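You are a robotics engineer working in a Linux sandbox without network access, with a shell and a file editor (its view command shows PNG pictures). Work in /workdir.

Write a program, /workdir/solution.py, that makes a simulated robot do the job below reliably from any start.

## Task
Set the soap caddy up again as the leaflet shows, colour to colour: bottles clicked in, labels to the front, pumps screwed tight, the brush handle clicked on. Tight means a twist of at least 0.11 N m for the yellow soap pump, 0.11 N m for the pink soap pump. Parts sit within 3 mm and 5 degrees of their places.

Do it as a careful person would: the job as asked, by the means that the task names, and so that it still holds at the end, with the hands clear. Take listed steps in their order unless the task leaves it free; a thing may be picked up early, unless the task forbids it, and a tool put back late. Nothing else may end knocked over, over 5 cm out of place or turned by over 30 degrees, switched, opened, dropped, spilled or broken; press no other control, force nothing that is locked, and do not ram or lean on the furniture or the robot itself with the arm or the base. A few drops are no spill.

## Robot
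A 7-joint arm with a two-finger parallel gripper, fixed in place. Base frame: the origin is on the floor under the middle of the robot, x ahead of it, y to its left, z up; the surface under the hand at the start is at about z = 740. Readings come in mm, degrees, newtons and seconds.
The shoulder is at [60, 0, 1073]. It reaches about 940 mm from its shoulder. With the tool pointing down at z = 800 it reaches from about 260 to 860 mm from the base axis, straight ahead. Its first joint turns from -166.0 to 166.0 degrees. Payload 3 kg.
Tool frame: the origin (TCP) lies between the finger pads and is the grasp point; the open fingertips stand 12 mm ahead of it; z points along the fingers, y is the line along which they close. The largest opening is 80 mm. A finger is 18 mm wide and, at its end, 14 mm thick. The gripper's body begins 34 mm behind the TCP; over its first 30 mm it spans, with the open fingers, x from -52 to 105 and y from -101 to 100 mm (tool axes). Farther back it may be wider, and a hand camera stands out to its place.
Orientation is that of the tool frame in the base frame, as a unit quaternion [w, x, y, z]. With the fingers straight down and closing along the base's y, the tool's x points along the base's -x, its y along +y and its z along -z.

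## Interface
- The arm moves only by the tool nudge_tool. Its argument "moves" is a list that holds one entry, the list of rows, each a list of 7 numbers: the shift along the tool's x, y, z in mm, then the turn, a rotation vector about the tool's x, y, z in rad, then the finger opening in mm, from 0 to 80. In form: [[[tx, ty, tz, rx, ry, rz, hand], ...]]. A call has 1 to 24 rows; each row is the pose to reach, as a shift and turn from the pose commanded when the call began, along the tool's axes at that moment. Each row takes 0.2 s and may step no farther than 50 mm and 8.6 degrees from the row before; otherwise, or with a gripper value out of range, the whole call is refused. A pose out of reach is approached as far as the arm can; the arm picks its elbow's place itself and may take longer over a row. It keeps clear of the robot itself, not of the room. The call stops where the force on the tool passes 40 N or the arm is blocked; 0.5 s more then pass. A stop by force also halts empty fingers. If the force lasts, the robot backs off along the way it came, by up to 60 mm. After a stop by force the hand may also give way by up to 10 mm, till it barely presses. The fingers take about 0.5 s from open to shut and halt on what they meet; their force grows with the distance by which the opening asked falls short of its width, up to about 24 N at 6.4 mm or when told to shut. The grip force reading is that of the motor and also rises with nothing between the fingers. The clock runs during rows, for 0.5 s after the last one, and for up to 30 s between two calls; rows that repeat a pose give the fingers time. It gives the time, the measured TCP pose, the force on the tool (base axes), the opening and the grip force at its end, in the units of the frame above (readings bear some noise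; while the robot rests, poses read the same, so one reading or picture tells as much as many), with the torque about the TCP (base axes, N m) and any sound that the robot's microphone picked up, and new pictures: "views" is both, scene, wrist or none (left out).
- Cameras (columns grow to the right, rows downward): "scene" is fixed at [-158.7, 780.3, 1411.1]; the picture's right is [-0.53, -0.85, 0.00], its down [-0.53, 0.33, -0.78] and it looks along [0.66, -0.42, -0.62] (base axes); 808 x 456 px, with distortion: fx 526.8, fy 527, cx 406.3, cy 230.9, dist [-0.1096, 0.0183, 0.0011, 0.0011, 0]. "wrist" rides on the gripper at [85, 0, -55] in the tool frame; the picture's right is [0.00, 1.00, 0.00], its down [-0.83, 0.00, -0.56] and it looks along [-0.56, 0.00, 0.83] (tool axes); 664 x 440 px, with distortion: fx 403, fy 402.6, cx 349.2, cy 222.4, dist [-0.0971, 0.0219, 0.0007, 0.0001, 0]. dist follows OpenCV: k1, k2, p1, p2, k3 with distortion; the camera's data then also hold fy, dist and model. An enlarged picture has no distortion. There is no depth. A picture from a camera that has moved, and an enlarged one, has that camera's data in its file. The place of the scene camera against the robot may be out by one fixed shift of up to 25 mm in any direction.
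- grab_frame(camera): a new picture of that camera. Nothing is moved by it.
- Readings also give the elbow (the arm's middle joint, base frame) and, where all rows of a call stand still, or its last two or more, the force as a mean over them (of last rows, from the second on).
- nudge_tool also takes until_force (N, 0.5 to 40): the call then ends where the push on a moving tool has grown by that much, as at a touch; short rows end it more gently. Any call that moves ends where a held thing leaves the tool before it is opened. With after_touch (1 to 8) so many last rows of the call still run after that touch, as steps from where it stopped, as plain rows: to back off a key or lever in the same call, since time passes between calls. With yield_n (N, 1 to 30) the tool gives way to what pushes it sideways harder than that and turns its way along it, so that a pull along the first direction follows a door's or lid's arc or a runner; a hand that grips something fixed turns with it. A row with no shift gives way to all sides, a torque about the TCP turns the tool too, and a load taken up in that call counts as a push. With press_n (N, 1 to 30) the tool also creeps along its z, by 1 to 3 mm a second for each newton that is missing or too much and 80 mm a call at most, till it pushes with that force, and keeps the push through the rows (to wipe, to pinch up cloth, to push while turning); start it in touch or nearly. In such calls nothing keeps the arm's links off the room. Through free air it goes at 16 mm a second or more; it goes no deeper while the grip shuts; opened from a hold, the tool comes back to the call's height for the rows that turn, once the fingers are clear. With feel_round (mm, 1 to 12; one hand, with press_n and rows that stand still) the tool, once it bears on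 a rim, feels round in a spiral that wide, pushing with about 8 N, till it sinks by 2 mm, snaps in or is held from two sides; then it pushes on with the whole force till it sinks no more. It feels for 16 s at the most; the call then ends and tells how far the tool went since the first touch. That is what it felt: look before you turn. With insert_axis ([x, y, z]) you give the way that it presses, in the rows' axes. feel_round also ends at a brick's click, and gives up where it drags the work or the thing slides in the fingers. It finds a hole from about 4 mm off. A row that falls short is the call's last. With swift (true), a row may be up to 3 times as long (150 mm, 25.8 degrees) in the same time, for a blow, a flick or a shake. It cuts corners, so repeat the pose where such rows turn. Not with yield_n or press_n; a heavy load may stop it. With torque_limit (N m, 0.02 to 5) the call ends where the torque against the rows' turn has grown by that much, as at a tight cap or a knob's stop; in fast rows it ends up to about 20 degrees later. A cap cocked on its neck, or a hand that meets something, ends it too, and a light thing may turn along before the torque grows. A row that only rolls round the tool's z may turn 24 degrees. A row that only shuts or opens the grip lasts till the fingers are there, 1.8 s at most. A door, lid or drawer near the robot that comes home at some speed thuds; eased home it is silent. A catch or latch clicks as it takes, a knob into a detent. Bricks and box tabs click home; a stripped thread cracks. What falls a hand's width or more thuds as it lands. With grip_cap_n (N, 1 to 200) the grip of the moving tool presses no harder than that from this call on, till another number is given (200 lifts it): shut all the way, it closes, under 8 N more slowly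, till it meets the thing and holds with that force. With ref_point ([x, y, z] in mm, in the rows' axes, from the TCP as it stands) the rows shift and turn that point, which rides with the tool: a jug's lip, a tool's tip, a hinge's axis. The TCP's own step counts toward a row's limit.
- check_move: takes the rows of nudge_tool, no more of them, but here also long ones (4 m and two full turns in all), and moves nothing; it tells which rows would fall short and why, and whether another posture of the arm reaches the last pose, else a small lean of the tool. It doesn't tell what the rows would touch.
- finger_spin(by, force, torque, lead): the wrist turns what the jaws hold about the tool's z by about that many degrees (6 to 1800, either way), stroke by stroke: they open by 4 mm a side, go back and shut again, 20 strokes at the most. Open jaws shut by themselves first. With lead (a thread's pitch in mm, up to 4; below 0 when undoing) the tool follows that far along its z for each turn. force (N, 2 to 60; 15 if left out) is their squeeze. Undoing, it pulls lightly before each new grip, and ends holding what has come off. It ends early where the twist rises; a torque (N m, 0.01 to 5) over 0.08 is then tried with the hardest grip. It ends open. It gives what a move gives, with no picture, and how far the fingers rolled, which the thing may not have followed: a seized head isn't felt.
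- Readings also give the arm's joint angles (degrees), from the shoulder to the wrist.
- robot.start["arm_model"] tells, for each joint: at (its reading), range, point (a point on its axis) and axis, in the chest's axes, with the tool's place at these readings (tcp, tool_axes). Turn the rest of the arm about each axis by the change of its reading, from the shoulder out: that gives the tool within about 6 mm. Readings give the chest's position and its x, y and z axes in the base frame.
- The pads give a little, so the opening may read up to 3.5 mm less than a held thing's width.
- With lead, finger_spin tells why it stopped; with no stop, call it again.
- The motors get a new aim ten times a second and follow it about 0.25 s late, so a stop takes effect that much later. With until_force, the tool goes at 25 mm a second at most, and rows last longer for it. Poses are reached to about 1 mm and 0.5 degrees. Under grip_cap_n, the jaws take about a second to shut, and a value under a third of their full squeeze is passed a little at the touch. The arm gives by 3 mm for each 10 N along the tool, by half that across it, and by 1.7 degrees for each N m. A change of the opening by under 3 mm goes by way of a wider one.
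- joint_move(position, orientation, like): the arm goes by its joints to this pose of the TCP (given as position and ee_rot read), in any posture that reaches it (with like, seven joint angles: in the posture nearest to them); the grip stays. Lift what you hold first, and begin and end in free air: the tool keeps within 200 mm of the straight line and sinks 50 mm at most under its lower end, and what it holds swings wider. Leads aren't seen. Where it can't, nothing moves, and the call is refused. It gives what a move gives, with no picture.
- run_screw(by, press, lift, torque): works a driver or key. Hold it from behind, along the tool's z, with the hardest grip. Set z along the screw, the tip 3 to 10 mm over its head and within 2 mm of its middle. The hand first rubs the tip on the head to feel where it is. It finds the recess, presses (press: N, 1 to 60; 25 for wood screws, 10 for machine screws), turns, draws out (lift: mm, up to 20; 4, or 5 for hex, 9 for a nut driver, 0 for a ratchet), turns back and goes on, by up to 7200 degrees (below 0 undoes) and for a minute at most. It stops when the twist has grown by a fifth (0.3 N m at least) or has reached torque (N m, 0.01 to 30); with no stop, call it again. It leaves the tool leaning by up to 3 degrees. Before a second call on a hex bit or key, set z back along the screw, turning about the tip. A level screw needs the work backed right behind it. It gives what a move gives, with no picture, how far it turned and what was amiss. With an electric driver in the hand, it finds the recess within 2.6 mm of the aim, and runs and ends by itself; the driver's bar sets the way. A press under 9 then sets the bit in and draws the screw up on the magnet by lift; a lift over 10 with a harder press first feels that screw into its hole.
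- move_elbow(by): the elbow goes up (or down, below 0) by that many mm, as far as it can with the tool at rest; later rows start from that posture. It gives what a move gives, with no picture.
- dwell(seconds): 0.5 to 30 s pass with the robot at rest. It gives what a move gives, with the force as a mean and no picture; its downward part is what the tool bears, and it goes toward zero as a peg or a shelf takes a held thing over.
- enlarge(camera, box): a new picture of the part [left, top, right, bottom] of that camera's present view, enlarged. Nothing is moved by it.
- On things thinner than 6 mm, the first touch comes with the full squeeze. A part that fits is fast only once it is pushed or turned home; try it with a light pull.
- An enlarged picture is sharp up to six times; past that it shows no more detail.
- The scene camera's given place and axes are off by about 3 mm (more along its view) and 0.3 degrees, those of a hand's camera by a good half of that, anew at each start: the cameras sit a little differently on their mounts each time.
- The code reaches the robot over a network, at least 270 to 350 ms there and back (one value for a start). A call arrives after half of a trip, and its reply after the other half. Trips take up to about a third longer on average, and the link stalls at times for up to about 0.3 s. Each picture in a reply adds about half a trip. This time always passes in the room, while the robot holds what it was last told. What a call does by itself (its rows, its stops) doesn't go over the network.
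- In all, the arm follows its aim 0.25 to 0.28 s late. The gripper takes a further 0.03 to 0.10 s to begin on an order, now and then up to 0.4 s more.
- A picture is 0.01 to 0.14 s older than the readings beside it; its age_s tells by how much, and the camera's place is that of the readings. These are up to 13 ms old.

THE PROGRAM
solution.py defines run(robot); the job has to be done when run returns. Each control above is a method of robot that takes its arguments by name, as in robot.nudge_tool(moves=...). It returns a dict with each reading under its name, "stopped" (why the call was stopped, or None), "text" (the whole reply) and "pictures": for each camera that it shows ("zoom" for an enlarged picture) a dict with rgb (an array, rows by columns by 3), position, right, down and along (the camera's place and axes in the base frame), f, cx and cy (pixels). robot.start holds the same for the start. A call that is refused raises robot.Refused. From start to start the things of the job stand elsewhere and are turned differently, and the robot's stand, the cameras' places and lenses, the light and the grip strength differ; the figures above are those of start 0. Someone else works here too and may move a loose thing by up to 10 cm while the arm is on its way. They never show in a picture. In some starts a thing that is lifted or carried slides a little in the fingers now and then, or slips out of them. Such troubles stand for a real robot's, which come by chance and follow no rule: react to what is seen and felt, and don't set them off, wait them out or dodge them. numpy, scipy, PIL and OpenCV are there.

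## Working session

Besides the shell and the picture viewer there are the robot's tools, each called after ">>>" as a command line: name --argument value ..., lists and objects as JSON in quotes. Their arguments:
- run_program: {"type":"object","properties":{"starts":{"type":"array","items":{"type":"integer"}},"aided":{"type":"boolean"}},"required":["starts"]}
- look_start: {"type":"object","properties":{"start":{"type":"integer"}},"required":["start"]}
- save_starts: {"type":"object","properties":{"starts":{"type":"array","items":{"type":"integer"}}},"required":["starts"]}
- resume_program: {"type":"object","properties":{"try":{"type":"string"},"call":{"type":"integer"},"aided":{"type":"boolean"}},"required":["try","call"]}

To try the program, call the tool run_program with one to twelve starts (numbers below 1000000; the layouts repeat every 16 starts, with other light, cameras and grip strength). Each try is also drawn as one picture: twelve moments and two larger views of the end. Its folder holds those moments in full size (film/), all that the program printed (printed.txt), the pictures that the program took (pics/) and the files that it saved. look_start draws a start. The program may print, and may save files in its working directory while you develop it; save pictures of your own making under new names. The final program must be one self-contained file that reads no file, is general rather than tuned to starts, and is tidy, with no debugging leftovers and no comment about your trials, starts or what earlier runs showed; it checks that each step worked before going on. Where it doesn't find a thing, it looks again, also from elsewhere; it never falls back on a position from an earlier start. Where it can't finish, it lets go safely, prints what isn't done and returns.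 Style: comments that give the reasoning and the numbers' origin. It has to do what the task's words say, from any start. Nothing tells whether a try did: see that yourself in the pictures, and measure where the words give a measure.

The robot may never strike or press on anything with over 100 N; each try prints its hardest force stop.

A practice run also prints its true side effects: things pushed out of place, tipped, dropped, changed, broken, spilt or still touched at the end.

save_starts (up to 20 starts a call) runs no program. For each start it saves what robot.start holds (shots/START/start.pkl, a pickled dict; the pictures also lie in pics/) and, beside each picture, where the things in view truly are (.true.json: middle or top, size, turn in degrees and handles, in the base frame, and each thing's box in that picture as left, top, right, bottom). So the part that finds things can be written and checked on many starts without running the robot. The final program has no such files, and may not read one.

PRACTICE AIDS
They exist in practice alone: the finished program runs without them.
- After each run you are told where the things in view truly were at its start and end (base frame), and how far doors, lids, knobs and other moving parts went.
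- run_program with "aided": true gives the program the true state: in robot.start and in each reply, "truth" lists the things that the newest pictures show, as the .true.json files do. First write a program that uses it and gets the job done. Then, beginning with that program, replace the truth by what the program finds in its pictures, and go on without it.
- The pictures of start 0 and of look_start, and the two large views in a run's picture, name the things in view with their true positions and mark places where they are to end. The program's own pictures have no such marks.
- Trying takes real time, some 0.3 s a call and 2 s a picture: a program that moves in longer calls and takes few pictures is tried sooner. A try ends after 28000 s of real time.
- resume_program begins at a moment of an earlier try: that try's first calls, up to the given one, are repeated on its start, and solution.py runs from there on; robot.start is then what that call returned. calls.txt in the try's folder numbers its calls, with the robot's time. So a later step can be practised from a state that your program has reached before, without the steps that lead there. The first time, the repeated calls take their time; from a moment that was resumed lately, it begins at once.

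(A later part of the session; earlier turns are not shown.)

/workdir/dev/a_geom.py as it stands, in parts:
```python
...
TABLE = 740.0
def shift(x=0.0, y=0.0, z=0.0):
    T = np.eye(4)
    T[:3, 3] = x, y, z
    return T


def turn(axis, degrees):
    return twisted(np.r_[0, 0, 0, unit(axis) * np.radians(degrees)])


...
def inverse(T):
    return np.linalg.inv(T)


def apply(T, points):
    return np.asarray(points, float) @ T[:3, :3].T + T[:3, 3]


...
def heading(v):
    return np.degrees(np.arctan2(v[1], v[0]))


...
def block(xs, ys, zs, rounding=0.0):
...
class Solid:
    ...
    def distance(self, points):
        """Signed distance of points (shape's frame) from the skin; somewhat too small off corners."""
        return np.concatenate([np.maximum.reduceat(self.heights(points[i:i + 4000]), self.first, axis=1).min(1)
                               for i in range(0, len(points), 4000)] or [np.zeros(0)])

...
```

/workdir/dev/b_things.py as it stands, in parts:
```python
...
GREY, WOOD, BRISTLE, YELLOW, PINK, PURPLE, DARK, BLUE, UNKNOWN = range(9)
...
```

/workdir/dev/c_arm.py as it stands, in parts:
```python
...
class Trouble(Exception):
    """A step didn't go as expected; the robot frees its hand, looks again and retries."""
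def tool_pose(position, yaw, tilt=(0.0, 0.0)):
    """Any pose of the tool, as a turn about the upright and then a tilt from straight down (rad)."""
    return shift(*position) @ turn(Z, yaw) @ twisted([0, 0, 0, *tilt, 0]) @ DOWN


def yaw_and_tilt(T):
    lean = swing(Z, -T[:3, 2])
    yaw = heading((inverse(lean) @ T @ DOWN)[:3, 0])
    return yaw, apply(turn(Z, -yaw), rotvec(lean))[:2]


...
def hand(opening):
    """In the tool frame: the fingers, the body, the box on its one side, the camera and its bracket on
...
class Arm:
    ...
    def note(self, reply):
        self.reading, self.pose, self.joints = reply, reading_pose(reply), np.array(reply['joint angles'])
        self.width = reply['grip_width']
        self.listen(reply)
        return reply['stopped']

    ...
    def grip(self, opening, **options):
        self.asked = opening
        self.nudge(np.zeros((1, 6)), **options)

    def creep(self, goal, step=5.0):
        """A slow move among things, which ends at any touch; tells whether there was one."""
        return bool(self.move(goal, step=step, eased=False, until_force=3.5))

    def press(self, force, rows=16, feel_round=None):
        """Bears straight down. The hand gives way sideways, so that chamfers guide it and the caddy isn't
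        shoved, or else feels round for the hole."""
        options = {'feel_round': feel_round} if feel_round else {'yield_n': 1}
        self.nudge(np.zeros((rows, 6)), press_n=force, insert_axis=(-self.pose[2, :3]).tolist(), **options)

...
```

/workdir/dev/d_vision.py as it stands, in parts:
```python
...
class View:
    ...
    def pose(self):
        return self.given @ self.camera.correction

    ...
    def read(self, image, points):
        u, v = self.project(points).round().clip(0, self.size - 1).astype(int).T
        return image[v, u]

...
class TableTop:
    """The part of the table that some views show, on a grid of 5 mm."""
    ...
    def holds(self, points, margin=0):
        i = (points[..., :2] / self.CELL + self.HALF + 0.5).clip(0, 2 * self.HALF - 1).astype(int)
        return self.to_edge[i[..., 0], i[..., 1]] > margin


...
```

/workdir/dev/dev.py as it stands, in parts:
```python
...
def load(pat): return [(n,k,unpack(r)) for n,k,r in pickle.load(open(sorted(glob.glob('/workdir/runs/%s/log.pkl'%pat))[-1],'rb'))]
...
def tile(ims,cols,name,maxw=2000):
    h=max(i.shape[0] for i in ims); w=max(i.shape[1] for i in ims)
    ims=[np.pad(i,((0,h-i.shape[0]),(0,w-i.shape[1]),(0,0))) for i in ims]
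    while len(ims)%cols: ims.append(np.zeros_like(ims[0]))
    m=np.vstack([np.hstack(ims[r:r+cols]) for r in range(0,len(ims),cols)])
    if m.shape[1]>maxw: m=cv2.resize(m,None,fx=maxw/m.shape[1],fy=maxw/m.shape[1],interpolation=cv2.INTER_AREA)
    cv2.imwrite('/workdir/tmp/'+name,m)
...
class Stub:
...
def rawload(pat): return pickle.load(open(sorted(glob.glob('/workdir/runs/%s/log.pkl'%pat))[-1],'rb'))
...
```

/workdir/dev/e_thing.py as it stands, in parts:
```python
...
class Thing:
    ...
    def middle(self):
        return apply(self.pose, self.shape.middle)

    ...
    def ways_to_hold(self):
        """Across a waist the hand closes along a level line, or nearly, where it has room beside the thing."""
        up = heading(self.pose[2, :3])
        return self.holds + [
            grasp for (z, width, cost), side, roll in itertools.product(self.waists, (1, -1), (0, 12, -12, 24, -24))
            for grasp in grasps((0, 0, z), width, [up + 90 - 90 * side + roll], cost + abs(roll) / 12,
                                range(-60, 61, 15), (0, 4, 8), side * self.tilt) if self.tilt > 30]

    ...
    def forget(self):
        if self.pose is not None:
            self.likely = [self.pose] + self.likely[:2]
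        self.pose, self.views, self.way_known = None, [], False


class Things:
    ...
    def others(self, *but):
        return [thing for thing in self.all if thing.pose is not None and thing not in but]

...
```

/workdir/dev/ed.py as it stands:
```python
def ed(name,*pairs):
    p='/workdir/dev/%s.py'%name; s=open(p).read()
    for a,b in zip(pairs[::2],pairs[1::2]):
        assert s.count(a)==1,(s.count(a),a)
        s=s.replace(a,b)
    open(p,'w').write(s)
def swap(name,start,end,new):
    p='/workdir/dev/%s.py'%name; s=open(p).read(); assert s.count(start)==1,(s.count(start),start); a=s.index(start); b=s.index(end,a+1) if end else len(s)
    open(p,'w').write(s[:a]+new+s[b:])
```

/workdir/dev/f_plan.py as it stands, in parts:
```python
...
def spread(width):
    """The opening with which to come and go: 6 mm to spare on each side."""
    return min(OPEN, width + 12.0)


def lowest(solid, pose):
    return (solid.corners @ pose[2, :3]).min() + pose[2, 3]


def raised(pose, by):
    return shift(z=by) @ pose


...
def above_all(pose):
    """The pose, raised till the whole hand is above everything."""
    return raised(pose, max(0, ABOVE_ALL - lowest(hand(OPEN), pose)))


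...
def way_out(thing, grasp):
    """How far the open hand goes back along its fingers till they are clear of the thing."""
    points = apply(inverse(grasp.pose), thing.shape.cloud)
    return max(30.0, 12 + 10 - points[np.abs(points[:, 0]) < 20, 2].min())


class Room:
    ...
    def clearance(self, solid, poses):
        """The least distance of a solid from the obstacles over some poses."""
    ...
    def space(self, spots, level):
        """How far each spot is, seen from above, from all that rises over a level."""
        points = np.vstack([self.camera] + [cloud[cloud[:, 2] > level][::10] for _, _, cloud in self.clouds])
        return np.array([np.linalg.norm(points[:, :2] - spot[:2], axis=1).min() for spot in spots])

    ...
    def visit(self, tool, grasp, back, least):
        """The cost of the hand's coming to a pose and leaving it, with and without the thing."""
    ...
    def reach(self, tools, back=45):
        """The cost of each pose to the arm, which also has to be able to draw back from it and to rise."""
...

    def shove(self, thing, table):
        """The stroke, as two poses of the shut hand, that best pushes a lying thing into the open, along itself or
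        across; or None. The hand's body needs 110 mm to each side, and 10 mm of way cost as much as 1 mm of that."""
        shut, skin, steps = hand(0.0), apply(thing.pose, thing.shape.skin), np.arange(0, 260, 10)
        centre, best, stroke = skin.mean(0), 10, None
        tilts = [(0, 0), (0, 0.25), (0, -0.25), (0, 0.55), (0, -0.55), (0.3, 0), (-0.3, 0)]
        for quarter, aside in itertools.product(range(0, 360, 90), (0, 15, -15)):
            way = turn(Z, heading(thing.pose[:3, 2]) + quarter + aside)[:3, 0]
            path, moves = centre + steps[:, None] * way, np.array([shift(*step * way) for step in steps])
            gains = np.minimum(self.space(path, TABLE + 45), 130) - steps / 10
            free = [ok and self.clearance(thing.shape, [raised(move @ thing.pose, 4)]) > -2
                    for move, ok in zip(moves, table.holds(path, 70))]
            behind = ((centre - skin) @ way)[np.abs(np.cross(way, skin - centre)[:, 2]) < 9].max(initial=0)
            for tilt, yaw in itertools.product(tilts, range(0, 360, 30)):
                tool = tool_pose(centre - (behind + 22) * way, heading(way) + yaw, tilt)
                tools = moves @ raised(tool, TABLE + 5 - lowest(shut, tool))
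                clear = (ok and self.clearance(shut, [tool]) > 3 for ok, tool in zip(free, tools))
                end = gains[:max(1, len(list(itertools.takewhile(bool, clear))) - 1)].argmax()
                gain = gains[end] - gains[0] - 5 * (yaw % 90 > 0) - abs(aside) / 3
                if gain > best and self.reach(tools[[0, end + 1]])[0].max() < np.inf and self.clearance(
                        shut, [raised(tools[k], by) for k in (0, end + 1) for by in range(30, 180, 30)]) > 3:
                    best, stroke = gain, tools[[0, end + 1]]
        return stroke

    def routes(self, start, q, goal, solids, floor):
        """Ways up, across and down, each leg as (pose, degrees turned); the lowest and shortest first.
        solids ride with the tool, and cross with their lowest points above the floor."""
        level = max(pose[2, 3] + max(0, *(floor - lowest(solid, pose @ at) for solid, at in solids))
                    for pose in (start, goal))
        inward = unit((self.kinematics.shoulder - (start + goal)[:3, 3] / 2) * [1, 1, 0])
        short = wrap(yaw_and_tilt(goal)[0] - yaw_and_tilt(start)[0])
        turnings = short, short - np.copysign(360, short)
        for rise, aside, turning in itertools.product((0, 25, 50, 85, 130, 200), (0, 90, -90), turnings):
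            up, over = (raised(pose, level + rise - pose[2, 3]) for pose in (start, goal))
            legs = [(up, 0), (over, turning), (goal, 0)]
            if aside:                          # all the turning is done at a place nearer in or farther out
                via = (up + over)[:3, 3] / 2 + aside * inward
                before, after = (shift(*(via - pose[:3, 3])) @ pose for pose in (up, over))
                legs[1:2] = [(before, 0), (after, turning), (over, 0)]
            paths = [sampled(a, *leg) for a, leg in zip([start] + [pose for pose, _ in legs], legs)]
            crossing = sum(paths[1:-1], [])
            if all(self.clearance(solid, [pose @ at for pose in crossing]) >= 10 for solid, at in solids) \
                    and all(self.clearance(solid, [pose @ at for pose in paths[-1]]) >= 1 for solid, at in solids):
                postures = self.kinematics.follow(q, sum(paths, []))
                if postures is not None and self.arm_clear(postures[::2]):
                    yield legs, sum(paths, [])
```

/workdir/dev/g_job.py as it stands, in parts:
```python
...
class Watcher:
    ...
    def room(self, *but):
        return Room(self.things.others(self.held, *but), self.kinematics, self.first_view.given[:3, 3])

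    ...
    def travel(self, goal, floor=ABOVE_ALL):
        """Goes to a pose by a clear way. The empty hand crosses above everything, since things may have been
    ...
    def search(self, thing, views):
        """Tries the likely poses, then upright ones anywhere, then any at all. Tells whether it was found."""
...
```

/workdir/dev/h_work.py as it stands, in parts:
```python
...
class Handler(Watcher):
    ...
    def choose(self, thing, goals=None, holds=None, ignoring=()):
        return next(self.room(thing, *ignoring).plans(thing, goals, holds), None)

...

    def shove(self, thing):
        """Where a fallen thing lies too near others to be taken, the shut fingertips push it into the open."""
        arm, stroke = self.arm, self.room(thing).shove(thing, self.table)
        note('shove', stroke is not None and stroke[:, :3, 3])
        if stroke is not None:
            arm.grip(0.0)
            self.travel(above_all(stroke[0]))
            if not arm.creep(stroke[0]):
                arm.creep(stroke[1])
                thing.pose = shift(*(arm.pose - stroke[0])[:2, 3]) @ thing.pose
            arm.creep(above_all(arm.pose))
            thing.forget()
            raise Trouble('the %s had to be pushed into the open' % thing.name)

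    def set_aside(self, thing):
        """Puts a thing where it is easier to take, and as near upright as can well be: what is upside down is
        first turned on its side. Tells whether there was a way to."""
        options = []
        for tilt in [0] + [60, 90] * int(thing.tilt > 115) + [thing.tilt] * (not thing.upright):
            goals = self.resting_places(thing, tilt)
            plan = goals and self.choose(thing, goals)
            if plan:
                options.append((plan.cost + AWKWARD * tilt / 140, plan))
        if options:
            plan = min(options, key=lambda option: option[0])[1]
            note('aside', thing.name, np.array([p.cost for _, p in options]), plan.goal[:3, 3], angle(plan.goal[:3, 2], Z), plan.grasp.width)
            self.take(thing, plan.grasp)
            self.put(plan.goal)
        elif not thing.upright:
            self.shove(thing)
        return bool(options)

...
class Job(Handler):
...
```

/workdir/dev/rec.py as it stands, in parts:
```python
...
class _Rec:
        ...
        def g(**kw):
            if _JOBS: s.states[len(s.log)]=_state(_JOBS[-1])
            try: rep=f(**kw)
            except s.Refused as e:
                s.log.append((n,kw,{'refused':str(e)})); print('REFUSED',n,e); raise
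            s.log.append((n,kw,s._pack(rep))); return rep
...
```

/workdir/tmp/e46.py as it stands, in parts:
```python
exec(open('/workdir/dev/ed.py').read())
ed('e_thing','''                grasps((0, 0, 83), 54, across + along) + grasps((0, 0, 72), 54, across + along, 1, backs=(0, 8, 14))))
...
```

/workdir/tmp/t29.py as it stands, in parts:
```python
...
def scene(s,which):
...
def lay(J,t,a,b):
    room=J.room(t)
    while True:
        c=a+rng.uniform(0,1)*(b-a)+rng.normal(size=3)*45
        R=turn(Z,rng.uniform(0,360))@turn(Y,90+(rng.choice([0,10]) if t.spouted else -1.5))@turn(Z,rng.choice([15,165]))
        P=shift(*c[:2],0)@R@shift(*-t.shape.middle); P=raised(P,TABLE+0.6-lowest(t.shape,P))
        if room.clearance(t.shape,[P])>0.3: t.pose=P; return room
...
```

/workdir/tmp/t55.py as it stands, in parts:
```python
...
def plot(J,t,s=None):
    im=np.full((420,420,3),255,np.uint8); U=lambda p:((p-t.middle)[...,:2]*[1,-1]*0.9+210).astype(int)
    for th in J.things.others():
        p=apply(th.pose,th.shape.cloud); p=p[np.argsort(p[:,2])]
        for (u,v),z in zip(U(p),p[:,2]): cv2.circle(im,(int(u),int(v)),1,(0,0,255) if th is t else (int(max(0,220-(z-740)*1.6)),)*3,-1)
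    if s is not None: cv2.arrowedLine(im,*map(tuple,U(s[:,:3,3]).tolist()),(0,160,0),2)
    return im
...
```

```bash
cd /workdir; export OMP_NUM_THREADS=1 OPENBLAS_NUM_THREADS=1
cat dev/ed.py; cat > tmp/e47.py <<'EOF'
exec(open('/workdir/dev/ed.py').read())
swap('f_plan','    def shove(self','    def routes(self','''    def drag(self, thing, table):
        """The stroke, as two poses of the shut hand, with which its fingertips best draw a lying thing into the open;
        or None. The hand's body needs 110 mm to each side, and 10 mm of way cost as much as 1 mm of that."""
        shut, skin, steps = hand(0.0), apply(thing.pose, thing.shape.skin), np.arange(0, 260, 10)
        crest, best, stroke = skin[skin[:, 2] > skin[:, 2].max() - 2.5], 10, None
        tilts = [(0, 0), (0, 0.25), (0, -0.25), (0, 0.55), (0, -0.55), (0.3, 0), (-0.3, 0)]
        for quarter, aside in itertools.product(range(0, 360, 90), (0, 15, -15)):
            way = turn(Z, heading(thing.pose[:3, 2]) + quarter + aside)[:3, 0]
            path, moves = skin.mean(0) + steps[:, None] * way, np.array([shift(*step * way) for step in steps])
            gains = np.minimum(self.space(path, TABLE + 45), 130) - steps / 10
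            free = [ok and self.clearance(thing.shape, [raised(move @ thing.pose, 4)]) > -2
                    for move, ok in zip(moves, table.holds(path, 70))]
            top = crest[crest @ way > np.median(crest @ way)].mean(0)
            for tilt, yaw in itertools.product(tilts, range(0, 360, 30)):
                tool = tool_pose((0, 0, 0), heading(way) + yaw, tilt)
                tips = apply(tool, block((-9, 9), (-14, 14), (11, 12)))
                tools = moves @ shift(*(top - tips[tips[:, 2] < tips[:, 2].min() + 0.5].mean(0))) @ tool
                clear = (ok and self.clearance(shut, [tool]) > 3 for ok, tool in zip(free, tools))
                end = gains[:max(1, len(list(itertools.takewhile(bool, clear))) - 1)].argmax()
                gain = gains[end] - gains[0] - 10 * np.abs(tilt).sum() - abs(aside) / 3
                if gain > best and self.reach(tools[[0, end + 1]])[0].max() < np.inf and self.clearance(
                        shut, [raised(tools[k], by) for k in (0, end + 1) for by in range(30, 180, 30)]) > 3:
                    best, stroke = gain, tools[[0, end + 1]]
        return stroke

''')
swap('h_work','    def shove(self','    def set_aside(self','''    def drag(self, thing):
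        """Where a fallen thing lies too near others to be taken, the shut fingertips bear on it and draw it out."""
        arm, stroke = self.arm, self.room(thing).drag(thing, self.table)
        note('drag', stroke is not None and stroke[:, :3, 3])
        if stroke is not None:
            arm.grip(0.0)
            self.travel(above_all(stroke[0]))
            if not arm.creep(raised(stroke[0], 6)):
                arm.press(4, rows=6)
                arm.move(shift(*(stroke[1] - stroke[0])[:3, 3]) @ arm.pose, step=8, press_n=4,
                         insert_axis=(-arm.pose[2, :3]).tolist())
                thing.pose = shift(*(arm.pose - stroke[0])[:2, 3]) @ thing.pose
            arm.reach(above_all(arm.pose), step=15)
            thing.forget()
            raise Trouble('the %s had to be drawn into the open' % thing.name)

''')
ed('h_work','self.shove(thing)','self.drag(thing)')
EOF
python tmp/e47.py; cat > tmp/t57.py <<'EOF'
__name__='x'; exec(open('/workdir/tmp/t55.py').read())
ims=[]; run='037_start67'; log=rawload(run); views=[]
for i in (570,574): J,v=at(run,i); views.append(v)
t=J.by['pink pump']; t.forget(); t.likely=[]; t.lifted=True; J.search(t,views); t0=time.time(); s=J.room(t).drag(t,J.table); _print(s is not None and (s[:,:3,3],yaw_and_tilt(s[0])),time.time()-t0); ims.append(plot(J,t,s))
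run='036_start76'; log=rawload(run); J,v=at(run,len(log)-1); t=J.things.handle; t0=time.time(); s=J.room(t).drag(t,J.table); _print(s is not None and (s[:,:3,3],yaw_and_tilt(s[0])),time.time()-t0); ims.append(plot(J,t,s)); tile(ims,2,'a.png')
EOF
time python tmp/t57.py
```

```text
def ed(name,*pairs):
    p='/workdir/dev/%s.py'%name; s=open(p).read()
    for a,b in zip(pairs[::2],pairs[1::2]):
        assert s.count(a)==1,(s.count(a),a)
        s=s.replace(a,b)
    open(p,'w').write(s)
def swap(name,start,end,new):
    p='/workdir/dev/%s.py'%name; s=open(p).read(); assert s.count(start)==1,(s.count(start),start); a=s.index(start); b=s.index(end,a+1) if end else len(s)
    open(p,'w').write(s[:a]+new+s[b:])
False 2.0925750732421875
(array([[740.92, 339.75, 778.08],
       [701.16, 420.49, 778.08]]), (np.float64(116.2180785655084), array([0.  , 0.25]))) 7.749629020690918
real	0m24.800s
user	0m22.286s
sys	0m2.572s
```

View /workdir/tmp/a.png

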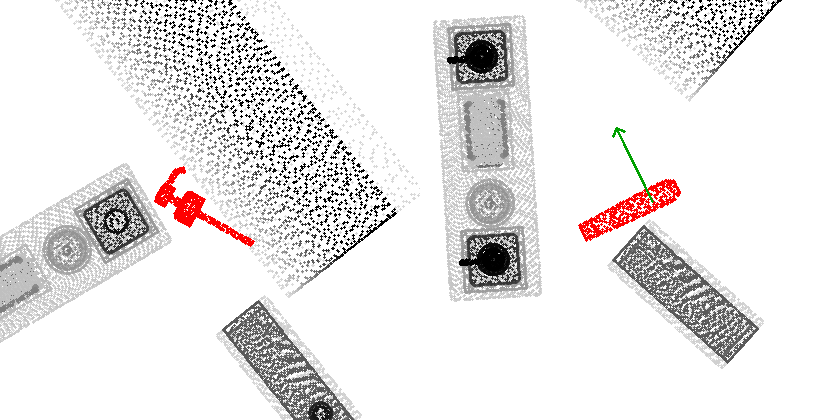

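```bash
cd /workdir; export OMP_NUM_THREADS=1 OPENBLAS_NUM_THREADS=1
cat > tmp/e48.py <<'EOF'
exec(open('/workdir/dev/ed.py').read())
swap('f_plan','    def drag(self','    def routes(self','''    def shove(self, thing, table):
        """The stroke, as two poses of the shut hand, that best pushes a lying thing or one end of it into the open;
        or None. The hand's body needs 110 mm to each side, and 10 mm of way cost as much as 1 mm of that."""
        shut, skin, steps = hand(0.0), apply(thing.pose, thing.shape.skin), np.arange(0, 260, 10)
        tilts = [(0, 0), (0, 0.25), (0, -0.25), (0, 0.55), (0, -0.55), (0.3, 0), (-0.3, 0)]
        best, stroke = 10, None
        for quarter, aside, share in itertools.product(range(0, 360, 90), (0, 15, -15), (50, 15, 85)):
            frame = turn(Z, heading(thing.pose[:3, 2]) + quarter + aside)
            way, (ahead, left, _) = frame[:3, 0], apply(inverse(frame), skin).T
            line = np.percentile(left, share)
            contact = apply(frame, [ahead[np.abs(left - line) < 9].min(), line, TABLE])
            path, moves = contact + steps[:, None] * way, np.array([shift(*step * way) for step in steps])
            gains = np.minimum(self.space(path, TABLE + 45), 130) - steps / 10
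            gains -= gains[0] + abs(aside) / 3 + abs(share - 50) / 5
            free = [ok and self.clearance(thing.shape, [raised(move @ thing.pose, 4)]) > -2
                    for move, ok in zip(moves, table.holds(path, 70))]
            for tilt, yaw in itertools.product(tilts, range(0, 360, 30) if gains.max() > best else ()):
                tool = tool_pose(contact - 22 * way, heading(way) + yaw, tilt)
                tools = moves @ raised(tool, TABLE + 5 - lowest(shut, tool))
                clear = (ok and self.clearance(shut, [tool]) > 3 for ok, tool in zip(free, tools))
                end = gains[:max(1, len(list(itertools.takewhile(bool, clear))) - 2)].argmax()
                gain, ends = gains[end] - 5 * (yaw % 90 > 0), tools[[0, min(end + 1, len(steps) - 1)]]
                if gain > best and self.reach(ends)[0].max() < np.inf and self.clearance(
                        shut, [raised(tool, by) for tool in ends for by in range(30, 180, 30)]) > 3:
                    best, stroke = gain, ends
        return stroke

''')
swap('h_work','    def drag(self','    def set_aside(self','''    def shove(self, thing):
        """Where a fallen thing lies too near others to be taken, the shut fingertips push it into the open."""
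        arm, stroke = self.arm, self.room(thing).shove(thing, self.table)
        note('shove', stroke is not None and stroke[:, :3, 3])
        if stroke is not None:
            arm.grip(0.0)
            self.travel(above_all(stroke[0]))
            if not arm.creep(stroke[0]):
                arm.creep(stroke[1])
                thing.pose = shift(*(arm.pose - stroke[0])[:2, 3]) @ thing.pose
            arm.creep(above_all(arm.pose))
            thing.forget()
            raise Trouble('the %s had to be pushed into the open' % thing.name)

''')
ed('h_work','self.drag(thing)','self.shove(thing)')
EOF
python tmp/e48.py; sed -i 's/\.drag(/.shove(/g' tmp/t57.py; time python tmp/t57.py; cat tmp/t29.py
```

```text
False 3.703237771987915
False 5.868131160736084
# Monte Carlo: which grasp families reach a pump / handle that lies near the carrying path
__name__='x'; exec(open('/workdir/tmp/t10.py').read())
rng=np.random.default_rng(1)
def scene(s,which):
    J=setup(s); T=J.things
    for th in (T.rack,T.sponge,T.head,*T.bottles.values()): th.pose=T.place_of(th)
    y,p=T.pumps.values()
    if T.stand.pose is None: T.stand.pose=shift(*p.pose[:2,3],TABLE)@turn(Z,heading(p.pose[:3,0]))
    t={'y':y,'p':p,'h':T.handle}[which]
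    if which!='y': y.pose=T.place_of(y)
    if which=='h': p.pose=T.place_of(p)
    return J,t,t.pose[:3,3].copy(),T.place_of(t)[:3,3]
def lay(J,t,a,b):
    room=J.room(t)
    while True:
        c=a+rng.uniform(0,1)*(b-a)+rng.normal(size=3)*45
        R=turn(Z,rng.uniform(0,360))@turn(Y,90+(rng.choice([0,10]) if t.spouted else -1.5))@turn(Z,rng.choice([15,165]))
        P=shift(*c[:2],0)@R@shift(*-t.shape.middle); P=raised(P,TABLE+0.6-lowest(t.shape,P))
        if room.clearance(t.shape,[P])>0.3: t.pose=P; return room
def family(t,waists,skews,rolls,leans=(0,15,-15,30,-30,45,-45,60,-60)):
    level=heading(np.cross(Z,t.pose[2,:3]))-90
    for z,w in waists:
        for sk in skews:
            for lean in leans:
                for yaw in [level+r+f for r in rolls for f in (0,180)]:
                    for back in (8,4,0):
                        g=shift(0,0,z)@turn(Z,yaw)@turn(Y,90+lean)@DOWN@shift(z=-back)
                        if (t.pose@g)[2,2]>-0.4:
                            g=shift(0,0,z)@turn(Z,yaw)@turn(Y,-90-lean)@DOWN@shift(z=-back)
                        yield g,inverse(t.pose)@about(apply(t.pose,[0,0,z]),turn(Z,sk))@t.pose@g,w,w+(18*np.tan(np.radians(abs(sk)))+w*(1/np.cos(np.radians(sk))-1))
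def ok(room,t,fam):
    for g0,g,w,span in fam:
        tool=t.pose@g
        if lowest(hand(round(spread(span))),tool)<TABLE+2: continue
        if room.clearance(hand(round(spread(span))),[tool])<2: continue
        if hand(w+7).distance(apply(inverse(g0),t.shape.cloud)).min()<2.5 or hand(round(spread(span))).distance(apply(inverse(g),t.shape.cloud)).min()<2.5: continue
        G=Grasp(g,round(span),0)
        if room.visit(tool,G,way_out(t,G),2.0)<np.inf and room.reach([tool])[0][0]<np.inf: return True
    return False
which=sys.argv[1]; res=[]; ims=[]
for s in map(int,sys.argv[2:]):
    J,t,a,b=scene(s,which)
    for k in range(6):
        room=lay(J,t,a,b)
        if which=='h': A=[(97,25),(80,24)]; B=[(60,23),(40,22),(20,21),(8,19),(108,25)]; C=[(97,25),(60,23),(20,21)]
        else: A=[(9,34),(41,23)]; B=[(-20,6),(-42,6),(-64,6)]; C=B
        r=[ok(room,t,family(t,A,[0],[0]))]
        r.append(r[-1] or ok(room,t,family(t,A,[0],[12,-12,24,-24])))
        r.append(r[-1] or ok(room,t,family(t,B,[0],[0])))
        r.append(r[-1] or ok(room,t,family(t,B,[0],[12,-12,24,-24])))
        r.append(r[-1] or ok(room,t,family(t,C,[25,-25,45,-45],[0])))
        r.append(r[-1] or ok(room,t,family(t,C,[60,-60],[0])))
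        res.append(r)
        if not r[-1]:
            im=np.full((330,330,3),255,np.uint8)
            for th in J.things.others():
                p=apply(th.pose,th.shape.cloud); p=p[np.argsort(p[:,2])]; uv=((p-t.middle)[:,:2]*[1,-1]*0.8+165).astype(int)
                for (u,v),z in zip(uv,p[:,2]): cv2.circle(im,(int(u),int(v)),1,(0,0,255) if th is t else (int(max(0,220-(z-740)*1.6)),)*3,-1)
            ims.append(im)
_print(which,len(res),np.mean(res,0))

tile(ims,5,'b_%s.png'%which)
real	0m23.919s
user	0m21.809s
sys	0m2.163s
```

```bash
cd /workdir; export OMP_NUM_THREADS=1 OPENBLAS_NUM_THREADS=1
cat > tmp/t58.py <<'EOF'
__name__='x'; exec(open('/workdir/tmp/t55.py').read())
run='036_start76'; log=rawload(run); J,v=at(run,len(log)-1); thing=J.things.handle; self=J.room(thing); table=J.table
shut, skin, steps = hand(0.0), apply(thing.pose, thing.shape.skin), np.arange(0, 260, 10)
tilts = [(0, 0), (0, 0.25), (0, -0.25), (0, 0.55), (0, -0.55), (0.3, 0), (-0.3, 0)]
for quarter, aside, share in itertools.product(range(0, 360, 90), (0,), (50, 15, 85)):
    frame = turn(Z, heading(thing.pose[:3, 2]) + quarter + aside)
    way, (ahead, left, _) = frame[:3, 0], apply(inverse(frame), skin).T
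    line = np.percentile(left, share)
    contact = apply(frame, [ahead[np.abs(left - line) < 9].min(), line, TABLE])
    path, moves = contact + steps[:, None] * way, np.array([shift(*step * way) for step in steps])
    gains = np.minimum(self.space(path, TABLE + 45), 130) - steps / 10
    free = [ok and self.clearance(thing.shape, [raised(move @ thing.pose, 4)]) > -2 for move, ok in zip(moves, table.holds(path, 70))]
    n=[];c=[]
    for tilt, yaw in itertools.product(tilts, range(0, 360, 30)):
        tool = tool_pose(contact - 22 * way, heading(way) + yaw, tilt); tools = moves @ raised(tool, TABLE + 5 - lowest(shut, tool))
        n.append(len(list(itertools.takewhile(bool,(self.clearance(shut,[x])>3 for x in tools))))); c.append(self.clearance(shut,tools[:1]))
    _print(quarter,share,contact.round(),way.round(1),'free',(free+[False]).index(False),'hand',max(n),round(max(c),1),gains[::3].round())
EOF
time python tmp/t58.py
```

```text
0 50 [664. 304. 740.] [0.9 0.4 0. ] free 26 hand 0 -0.3 [45. 31. 17. 26. 49. 74. 78. 74. 80.]
0 15 [668. 296. 740.] [0.9 0.4 0. ] free 26 hand 0 -0.0 [37. 22.  8. 21. 45. 70. 87. 84. 88.]
0 85 [659. 313. 740.] [0.9 0.4 0. ] free 26 hand 0 -0.1 [54. 40. 27. 33. 53. 77. 68. 64. 70.]
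90 50 [723. 320. 740.] [-0.4  0.9  0. ] free 14 hand 0 -2.0 [12. 39. 66. 93. 81. 67. 47. 32. 19.]
90 15 [759. 338. 740.] [-0.4  0.9  0. ] free 14 hand 11 5.0 [38. 52. 74. 89. 76. 61. 47. 32. 17.]
90 85 [684. 303. 740.] [-0.4  0.9  0. ] free 14 hand 0 -0.2 [ 29.  54.  79.  56.  42.  26.  11.  -8. -21.]
180 50 [768. 355. 740.] [-0.9 -0.4  0. ] free 6 hand 10 5.0 [ 57.  29.  18.  26.  35.  28.  -3. -17. -23.]
180 15 [763. 364. 740.] [-0.9 -0.4  0. ] free 6 hand 12 5.0 [ 62.  37.  28.  36.  44.  24.  -7. -20. -17.]
180 85 [772. 347. 740.] [-0.9 -0.4  0. ] free 6 hand 7 5.0 [ 54.  23.   9.  18.  27.  31.   1. -16. -18.]
270 50 [712. 341. 740.] [ 0.4 -0.9  0. ] free 2 hand 4 5.0 [ 35.   3.  -3.  -6.  -9. -10. -10.  -2.  11.]
270 15 [675. 321. 740.] [ 0.4 -0.9  0. ] free 2 hand 2 5.0 [49. 18. -3.  7. 14. 23. 30. 38. 46.]
270 85 [748. 360. 740.] [ 0.4 -0.9  0. ] free 2 hand 10 5.0 [ 51.  33.  20.   5.  -7. -10. -14. -15.  10.]
real	0m11.201s
user	0m10.555s
sys	0m0.644s
```

```bash
cd /workdir; export OMP_NUM_THREADS=1 OPENBLAS_NUM_THREADS=1
cat tmp/t10.py | head -30
cat > tmp/t59.py <<'EOF'
s=open('/workdir/tmp/t29.py').read(); exec(s[:s.index('def family')])
which=sys.argv[1]; n=collections.Counter(); ims=[]
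for s in map(int,sys.argv[2:]):
    J,t,a,b=scene(s,which)
    for k in range(8):
        room=lay(J,t,a,b); n['all']+=1
        if J.choose(t): continue
        n['stuck']+=1
        im=np.full((330,330,3),255,np.uint8); c=t.middle; U=lambda p:((p-c)[...,:2]*[1,-1]*0.8+165).astype(int)
        for th in J.things.others():
            p=apply(th.pose,th.shape.cloud); p=p[np.argsort(p[:,2])]
            for (u,v),z in zip(U(p),p[:,2]): cv2.circle(im,(int(u),int(v)),1,(0,0,255) if th is t else (int(max(0,220-(z-740)*1.6)),)*3,-1)
        for j in range(3):
            st=room.shove(t,J.table)
            if st is None: break
            cv2.arrowedLine(im,*map(tuple,U(st[:,:3,3]).tolist()),(0,160,0),2)
            t.pose=shift(*(st[1]-st[0])[:2,3]*0.85)@t.pose
            if J.choose(t): n['freed']+=1; cv2.putText(im,'ok',(5,20),0,.7,(0,0,0),2); break
        ims.append(im)
_print(which,n); tile(ims,6,'b_%s.png'%which)
EOF
(time python tmp/t59.py h 0 1 2 3 4 5 6 7 8 9 10 11 12 13 14 15) > tmp/o1.txt 2>&1 &
(time python tmp/t59.py p 0 1 2 3 4 5 6 7 8 9 10 11 12 13 14 15) > tmp/o2.txt 2>&1; wait; cat tmp/o1.txt tmp/o2.txt
```

```text
exec(open('/workdir/dev/dev.py').read()); boot(globals())
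def setup(s):
    start=pickle.load(open('/workdir/shots/%d/start.pkl'%s,'rb')); J=Job(Stub(start)); tr={}
    for c in ('scene','wrist'):
        for t in json.load(open('/workdir/shots/%d/pics/000_%s.true.json'%(s,c)))['things']: tr[NAMES.get(t['name'],t['name'])]=t
    if s<8: tr.update(truths(load('024_start%d'%(96+s))))
    for th in J.things.all[1:]:
        if th.name in tr and tr[th.name]['tilt']<10:
            q=tr[th.name]; R=turn(Z,q['yaw']); m=np.array([0,-10,-11]) if 'pump' in th.name else th.shape.middle
            th.pose=shift(*(q['centre']-apply(R,m)))@R
            if 'pump' not in th.name: th.pose[2,3]=th.height
        elif s==7 and 'yellow pump' in th.name: th.pose=pickle.load(open('/workdir/tmp/P7.pkl','rb'))
        else: print('  missing',th.name)
    J.table=TableTop([J.first_view])
    if not J.search(J.things.leaflet,[J.first_view]): print('  no leaflet')
    return J
if __name__=='__main__':
  for s in map(int,sys.argv[1:]):
    print('layout',s); J=setup(s); T=J.things; out=[]
    def go(th,goals,holds=None):
        if th.pose is None: return
        t=time.time(); p=J.choose(th,goals,holds)
        if not p: out.append('%s NONE(%.0fs)'%(th.name,time.time()-t))
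        else:
            out.append('%s %.1f/%.0f°%s'%(th.name[:8],p.cost,np.degrees(np.linalg.norm(yaw_and_tilt(p.grasp.pose)[1])),'(%.0fs)'%(time.time()-t) if time.time()-t>2 else ''))
            if goals is not None:
                J.held=th; room=J.room(); a=raised(th.pose,room.headroom(th,th.pose))@p.grasp.pose; b=raised(p.goal,room.headroom(th,p.goal))@p.grasp.pose
                q=J.kinematics.solve([a])[0][0]; r=next(room.routes(a,q,b,[(hand(p.grasp.width),np.eye(4)),(th.shape,inverse(p.grasp.pose))],TABLE+15),None); J.held=None
                if r is None: out.append('NOROUTE')
        if goals is not None: th.pose=p.goal if p else goals[0]
  no leaflet
  no leaflet
  no leaflet
  no leaflet
  no leaflet
  no leaflet
  missing drying stand
  no leaflet
  missing drying stand
  missing drying stand
  no leaflet
  no leaflet
  missing drying stand
  missing drying stand
  no leaflet
  missing drying stand
  no leaflet
  missing drying stand
  no leaflet
h Counter({'all': 128, 'stuck': 54, 'freed': 15})

real	9m21.315s
user	9m14.369s
sys	0m3.020s
  no leaflet
  no leaflet
  no leaflet
  no leaflet
  no leaflet
  no leaflet
  missing drying stand
  no leaflet
  missing drying stand
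  missing drying stand
  no leaflet
  no leaflet
  missing drying stand
  missing drying stand
  no leaflet
  missing drying stand
  no leaflet
  missing drying stand
  no leaflet
p Counter({'all': 128, 'stuck': 37, 'freed': 2})

real	8m17.052s
user	8m10.047s
sys	0m3.207s
```

View /workdir/tmp/b_h.png

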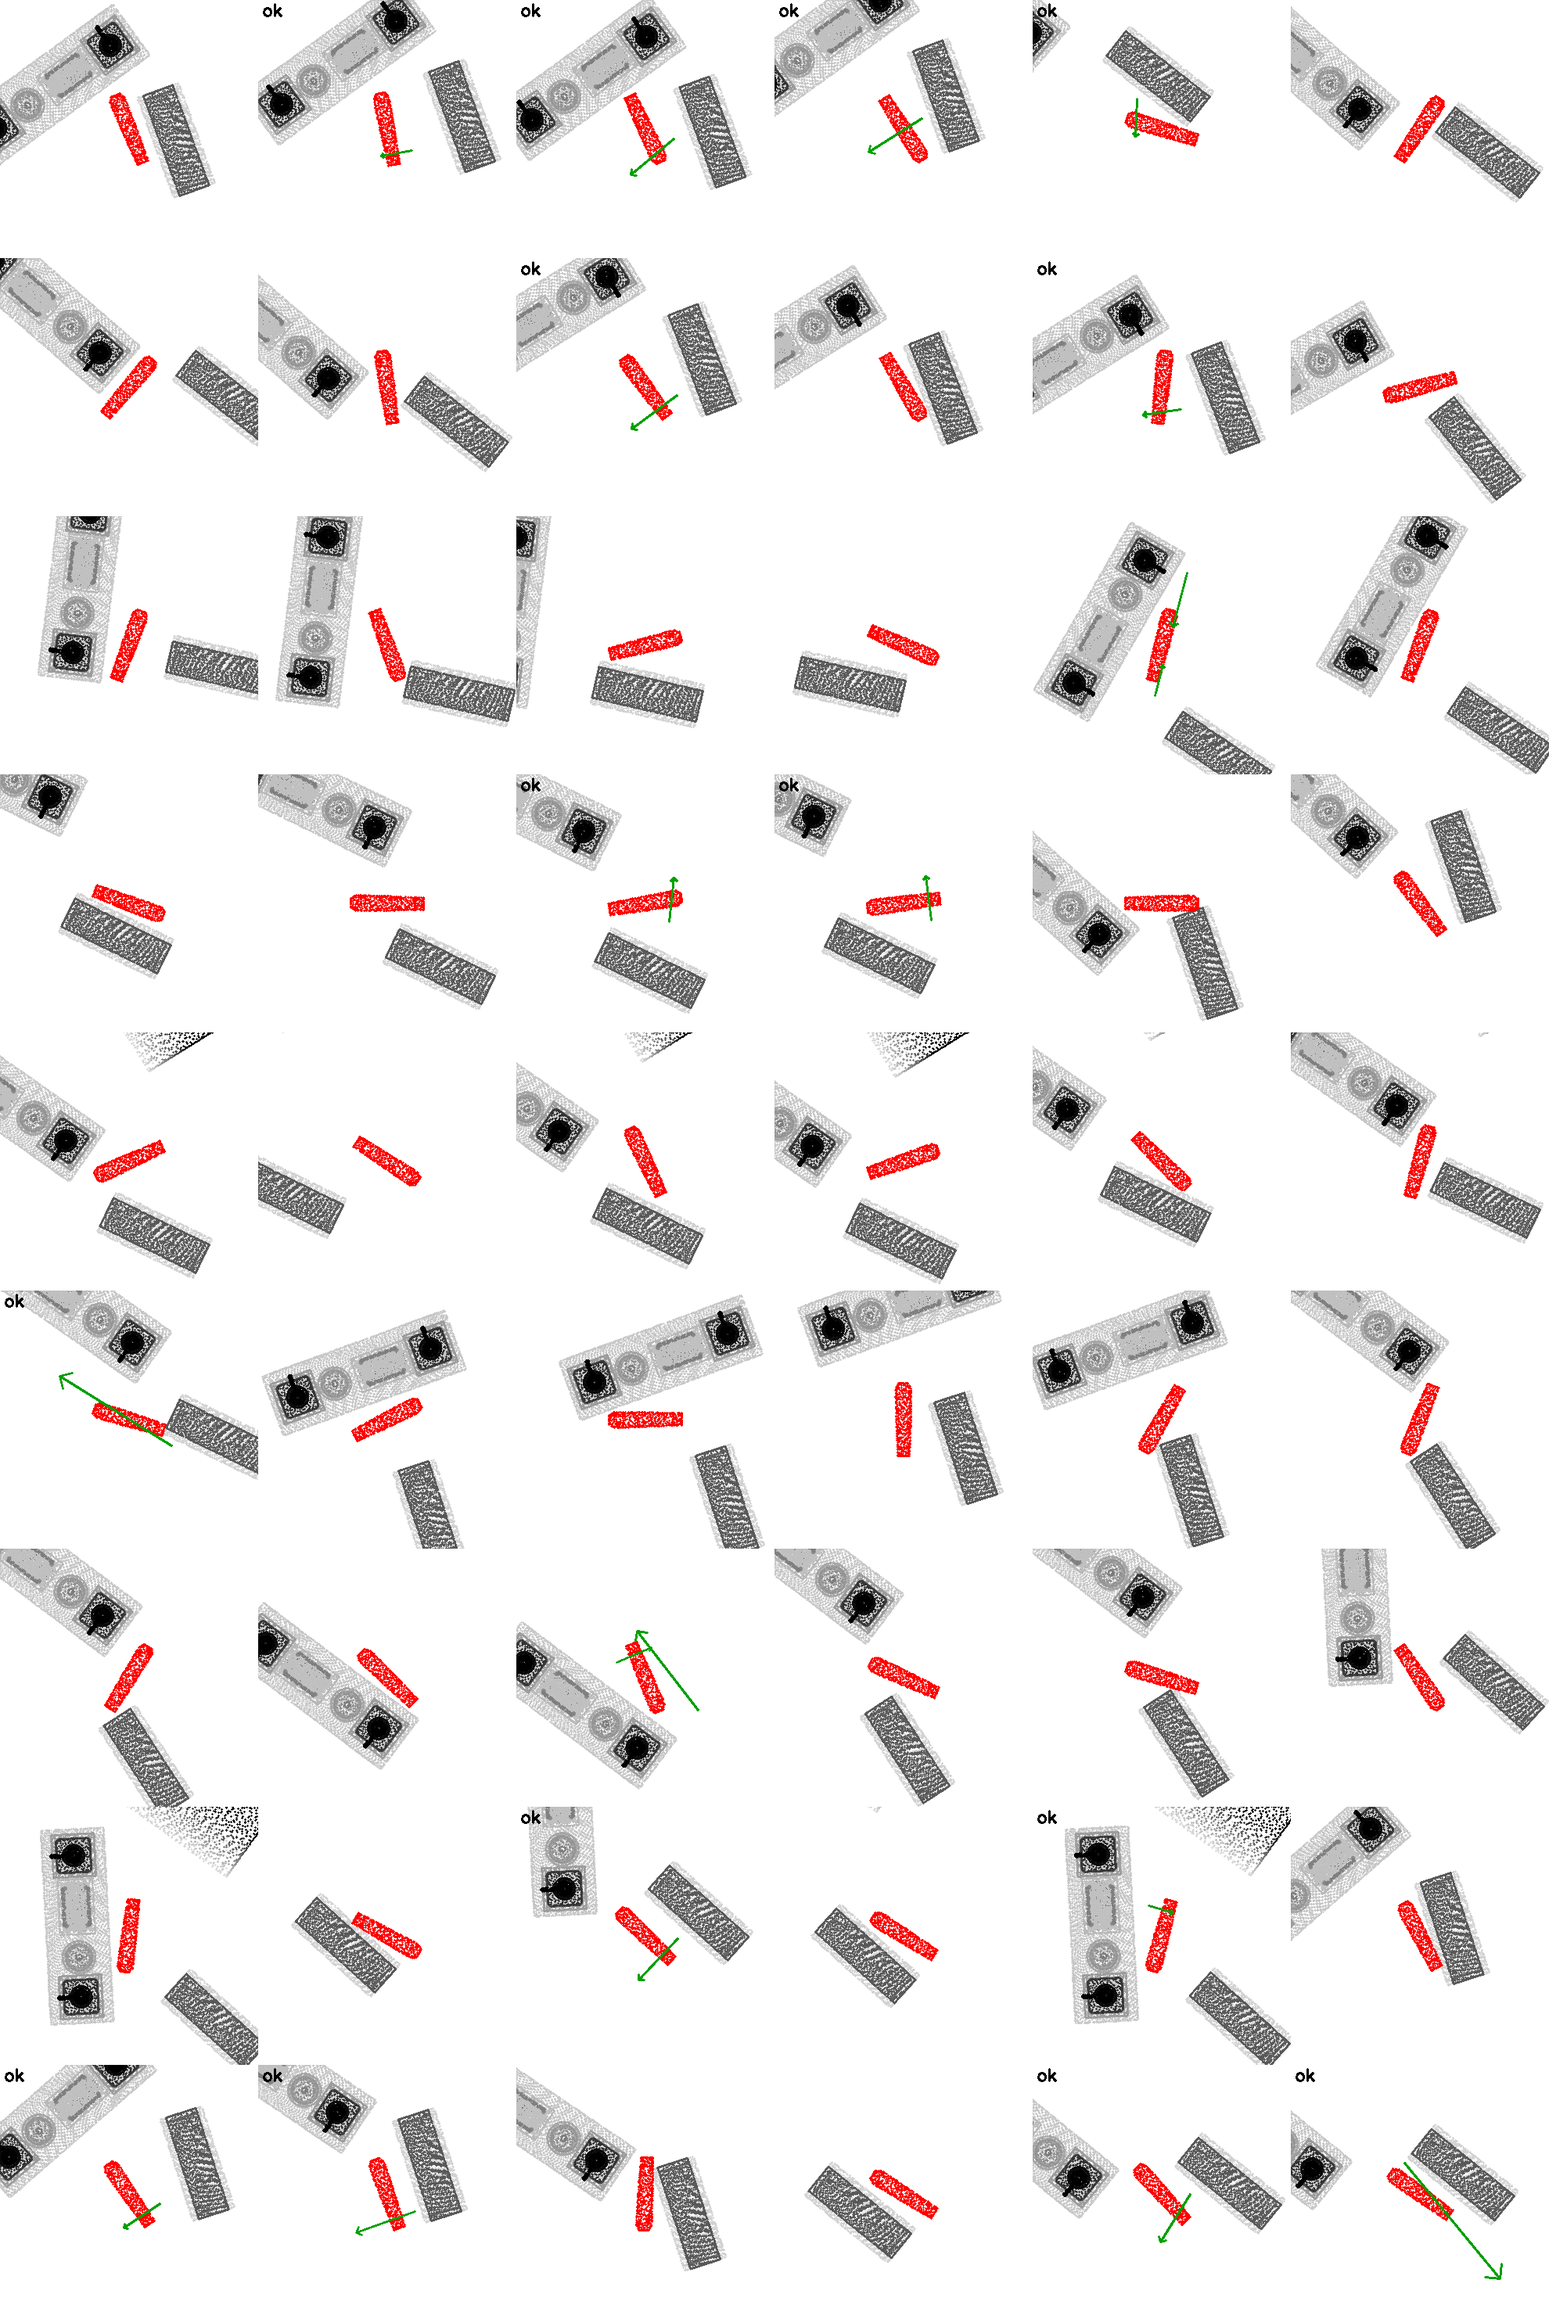

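```bash
cd /workdir; export OMP_NUM_THREADS=1 OPENBLAS_NUM_THREADS=1
cat > tmp/t60.py <<'EOF'
s=open('/workdir/tmp/t29.py').read(); exec(s[:s.index('def family')])
which=sys.argv[1]; cases=[]; _p=print
for s in range(16):
    J,t,a,b=scene(s,which); J.table=None
    for k in range(8):
        room=lay(J,t,a,b)
        if not J.choose(t): cases.append((s,{th.name:th.pose for th in J.things.all}))
pickle.dump(cases,open('/workdir/tmp/stuck_%s.pkl'%which,'wb')); _print(len(cases))
EOF
cat > tmp/t61.py <<'EOF'
__name__='x'; exec(open('/workdir/tmp/t10.py').read())
def cases(which):
    J=None; last=None
    for s,poses in pickle.load(open('/workdir/tmp/stuck_%s.pkl'%which,'rb')):
        if s!=last: J=Job(Stub(pickle.load(open('/workdir/shots/%d/start.pkl'%s,'rb')))); J.table=TableTop([J.first_view]); last=s
        for th in J.things.all: th.pose=poses[th.name]
        yield s,J,(J.things.handle if which=='h' else J.things.pumps[PINK])
if sys.argv[0].endswith('t61.py'):
  for s,J,t in cases(sys.argv[1]):
    room=J.room(t); holds=[g for g in t.ways_to_hold() if (t.pose@g.pose)[2,2]<-0.4]
    a=[g for g in holds if lowest(hand(spread(g.width)),t.pose@g.pose)>TABLE+2]
    reach,post=room.reach([t.pose@g.pose for g in a]); r0=room.reach([t.pose@g.pose for g in a],back=0)[0]
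    ok=np.array([room.clearance(hand(spread(g.width)),[t.pose@g.pose])>2 and hand(g.width+7).distance(apply(inverse(g.pose),t.shape.cloud)).min()>=2.5 for g in a])
    vis=np.array([o and room.visit(t.pose@g.pose,g,way_out(t,g),2.0)<np.inf for g,o in zip(a,ok)])
    _print(s,'R%.0f'%np.hypot(*(t.middle-J.kinematics.shoulder)[:2]),'reach',(reach<np.inf).sum(),'fit',ok.sum(),'visit',vis.sum(),'fit&r0',(ok&(r0<np.inf)).sum(),'fit&r',(ok&(reach<np.inf)).sum(),'tab',int(J.table.holds(t.middle[None],70)[0]),end=' | ')
EOF
python tmp/t60.py h >tmp/o1.txt & python tmp/t60.py p > tmp/o2.txt; wait; tail -1 tmp/o1.txt tmp/o2.txt;  time python tmp/t61.py h
```

```text
0 R700 reach 130 fit 0 visit 0 fit&r0 0 fit&r 0 tab 1 | 0 R643 reach 116 fit 0 visit 0 fit&r0 0 fit&r 0 tab 1 | 0 R665 reach 130 fit 0 visit 0 fit&r0 0 fit&r 0 tab 1 | 0 R678 reach 134 fit 0 visit 0 fit&r0 0 fit&r 0 tab 1 | 1 R745 reach 104 fit 0 visit 0 fit&r0 0 fit&r 0 tab 1 | 1 R672 reach 60 fit 0 visit 0 fit&r0 0 fit&r 0 tab 1 | 1 R617 reach 86 fit 5 visit 1 fit&r0 2 fit&r 2 tab 1 | 1 R677 reach 115 fit 0 visit 0 fit&r0 0 fit&r 0 tab 1 | 2 R606 reach 131 fit 0 visit 0 fit&r0 0 fit&r 0 tab 1 | 2 R644 reach 131 fit 0 visit 0 fit&r0 0 fit&r 0 tab 1 | 2 R612 reach 105 fit 0 visit 0 fit&r0 0 fit&r 0 tab 1 | 3 R631 reach 123 fit 0 visit 0 fit&r0 0 fit&r 0 tab 1 | 4 R600 reach 77 fit 0 visit 0 fit&r0 0 fit&r 0 tab 1 | 4 R651 reach 117 fit 0 visit 0 fit&r0 0 fit&r 0 tab 1 | 4 R741 reach 93 fit 0 visit 0 fit&r0 0 fit&r 0 tab 1 | 4 R807 reach 47 fit 7 visit 7 fit&r0 0 fit&r 0 tab 1 | 6 R637 reach 88 fit 0 visit 0 fit&r0 0 fit&r 0 tab 1 | 6 R586 reach 89 fit 0 visit 0 fit&r0 0 fit&r 0 tab 1 | 7 R702 reach 108 fit 0 visit 0 fit&r0 0 fit&r 0 tab 1 | 7 R606 reach 127 fit 2 visit 2 fit&r0 0 fit&r 0 tab 1 | 7 R684 reach 108 fit 15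 visit 15 fit&r0 6 fit&r 2 tab 1 | 7 R724 reach 105 fit 4 visit 4 fit&r0 0 fit&r 0 tab 1 | 8 R709 reach 106 fit 0 visit 0 fit&r0 0 fit&r 0 tab 1 | 8 R668 reach 136 fit 0 visit 0 fit&r0 0 fit&r 0 tab 1 | 9 R828 reach 57 fit 16 visit 16 fit&r0 0 fit&r 0 tab 1 | 9 R987 reach 0 fit 68 visit 68 fit&r0 0 fit&r 0 tab 1 | 9 R854 reach 0 fit 10 visit 10 fit&r0 0 fit&r 0 tab 1 | 9 R872 reach 14 fit 68 visit 68 fit&r0 0 fit&r 0 tab 1 | 9 R853 reach 0 fit 0 visit 0 fit&r0 0 fit&r 0 tab 1 | 9 R746 reach 59 fit 0 visit 0 fit&r0 0 fit&r 0 tab 1 | 9 R693 reach 123 fit 0 visit 0 fit&r0 0 fit&r 0 tab 1 | 10 R601 reach 125 fit 0 visit 0 fit&r0 0 fit&r 0 tab 1 | 10 R536 reach 132 fit 0 visit 0 fit&r0 0 fit&r 0 tab 1 | 10 R524 reach 109 fit 0 visit 0 fit&r0 0 fit&r 0 tab 1 | 10 R599 reach 70 fit 0 visit 0 fit&r0 0 fit&r 0 tab 1 | 11 R694 reach 79 fit 0 visit 0 fit&r0 0 fit&r 0 tab 1 | 11 R721 reach 53 fit 0 visit 0 fit&r0 0 fit&r 0 tab 1 | 11 R776 reach 105 fit 0 visit 0 fit&r0 0 fit&r 0 tab 1 | 11 R793 reach 76 fit 9 visit 9 fit&r0 0 fit&r 0 tab 1 | 11 R734 reach 108 fit 0 visit 0 fit&r0 0 fit&r 0 tab 1 | 11 R700 reach 119 fit 0 visit 0 fit&r0 0 fit&r 0 tab 1 | 12 R646 reach 131 fit 0 visit 0 fit&r0 0 fit&r 0 tab 1 | 12 R688 reach 84 fit 0 visit 0 fit&r0 0 fit&r 0 tab 1 | 12 R822 reach 34 fit 4 visit 4 fit&r0 0 fit&r 0 tab 1 | 12 R662 reach 136 fit 0 visit 0 fit&r0 0 fit&r 0 tab 1 | 12 R822 reach 51 fit 0 visit 0 fit&r0 0 fit&r 0 tab 1 | 12 R698 reach 72 fit 0 visit 0 fit&r0 0 fit&r 0 tab 1 | 13 R609 reach 128 fit 0 visit 0 fit&r0 0 fit&r 0 tab 1 | 13 R541 reach 126 fit 9 visit 8 fit&r0 9 fit&r 9 tab 1 | 14 R695 reach 132 fit 0 visit 0 fit&r0 0 fit&r 0 tab 1 | 14 R715 reach 107 fit 0 visit 0 fit&r0 0 fit&r 0 tab 1 | 15 R880 reach 1 fit 2 visit 2 fit&r0 0 fit&r 0 tab 1 | 15 R696 reach 135 fit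 0 visit 0 fit&r0 0 fit&r 0 tab 1 | 15 R729 reach 119 fit 0 visit 0 fit&r0 0 fit&r 0 tab 1 | tail: option used in invalid context -- 1

real	1m52.765s
user	1m51.196s
sys	0m1.520s
```

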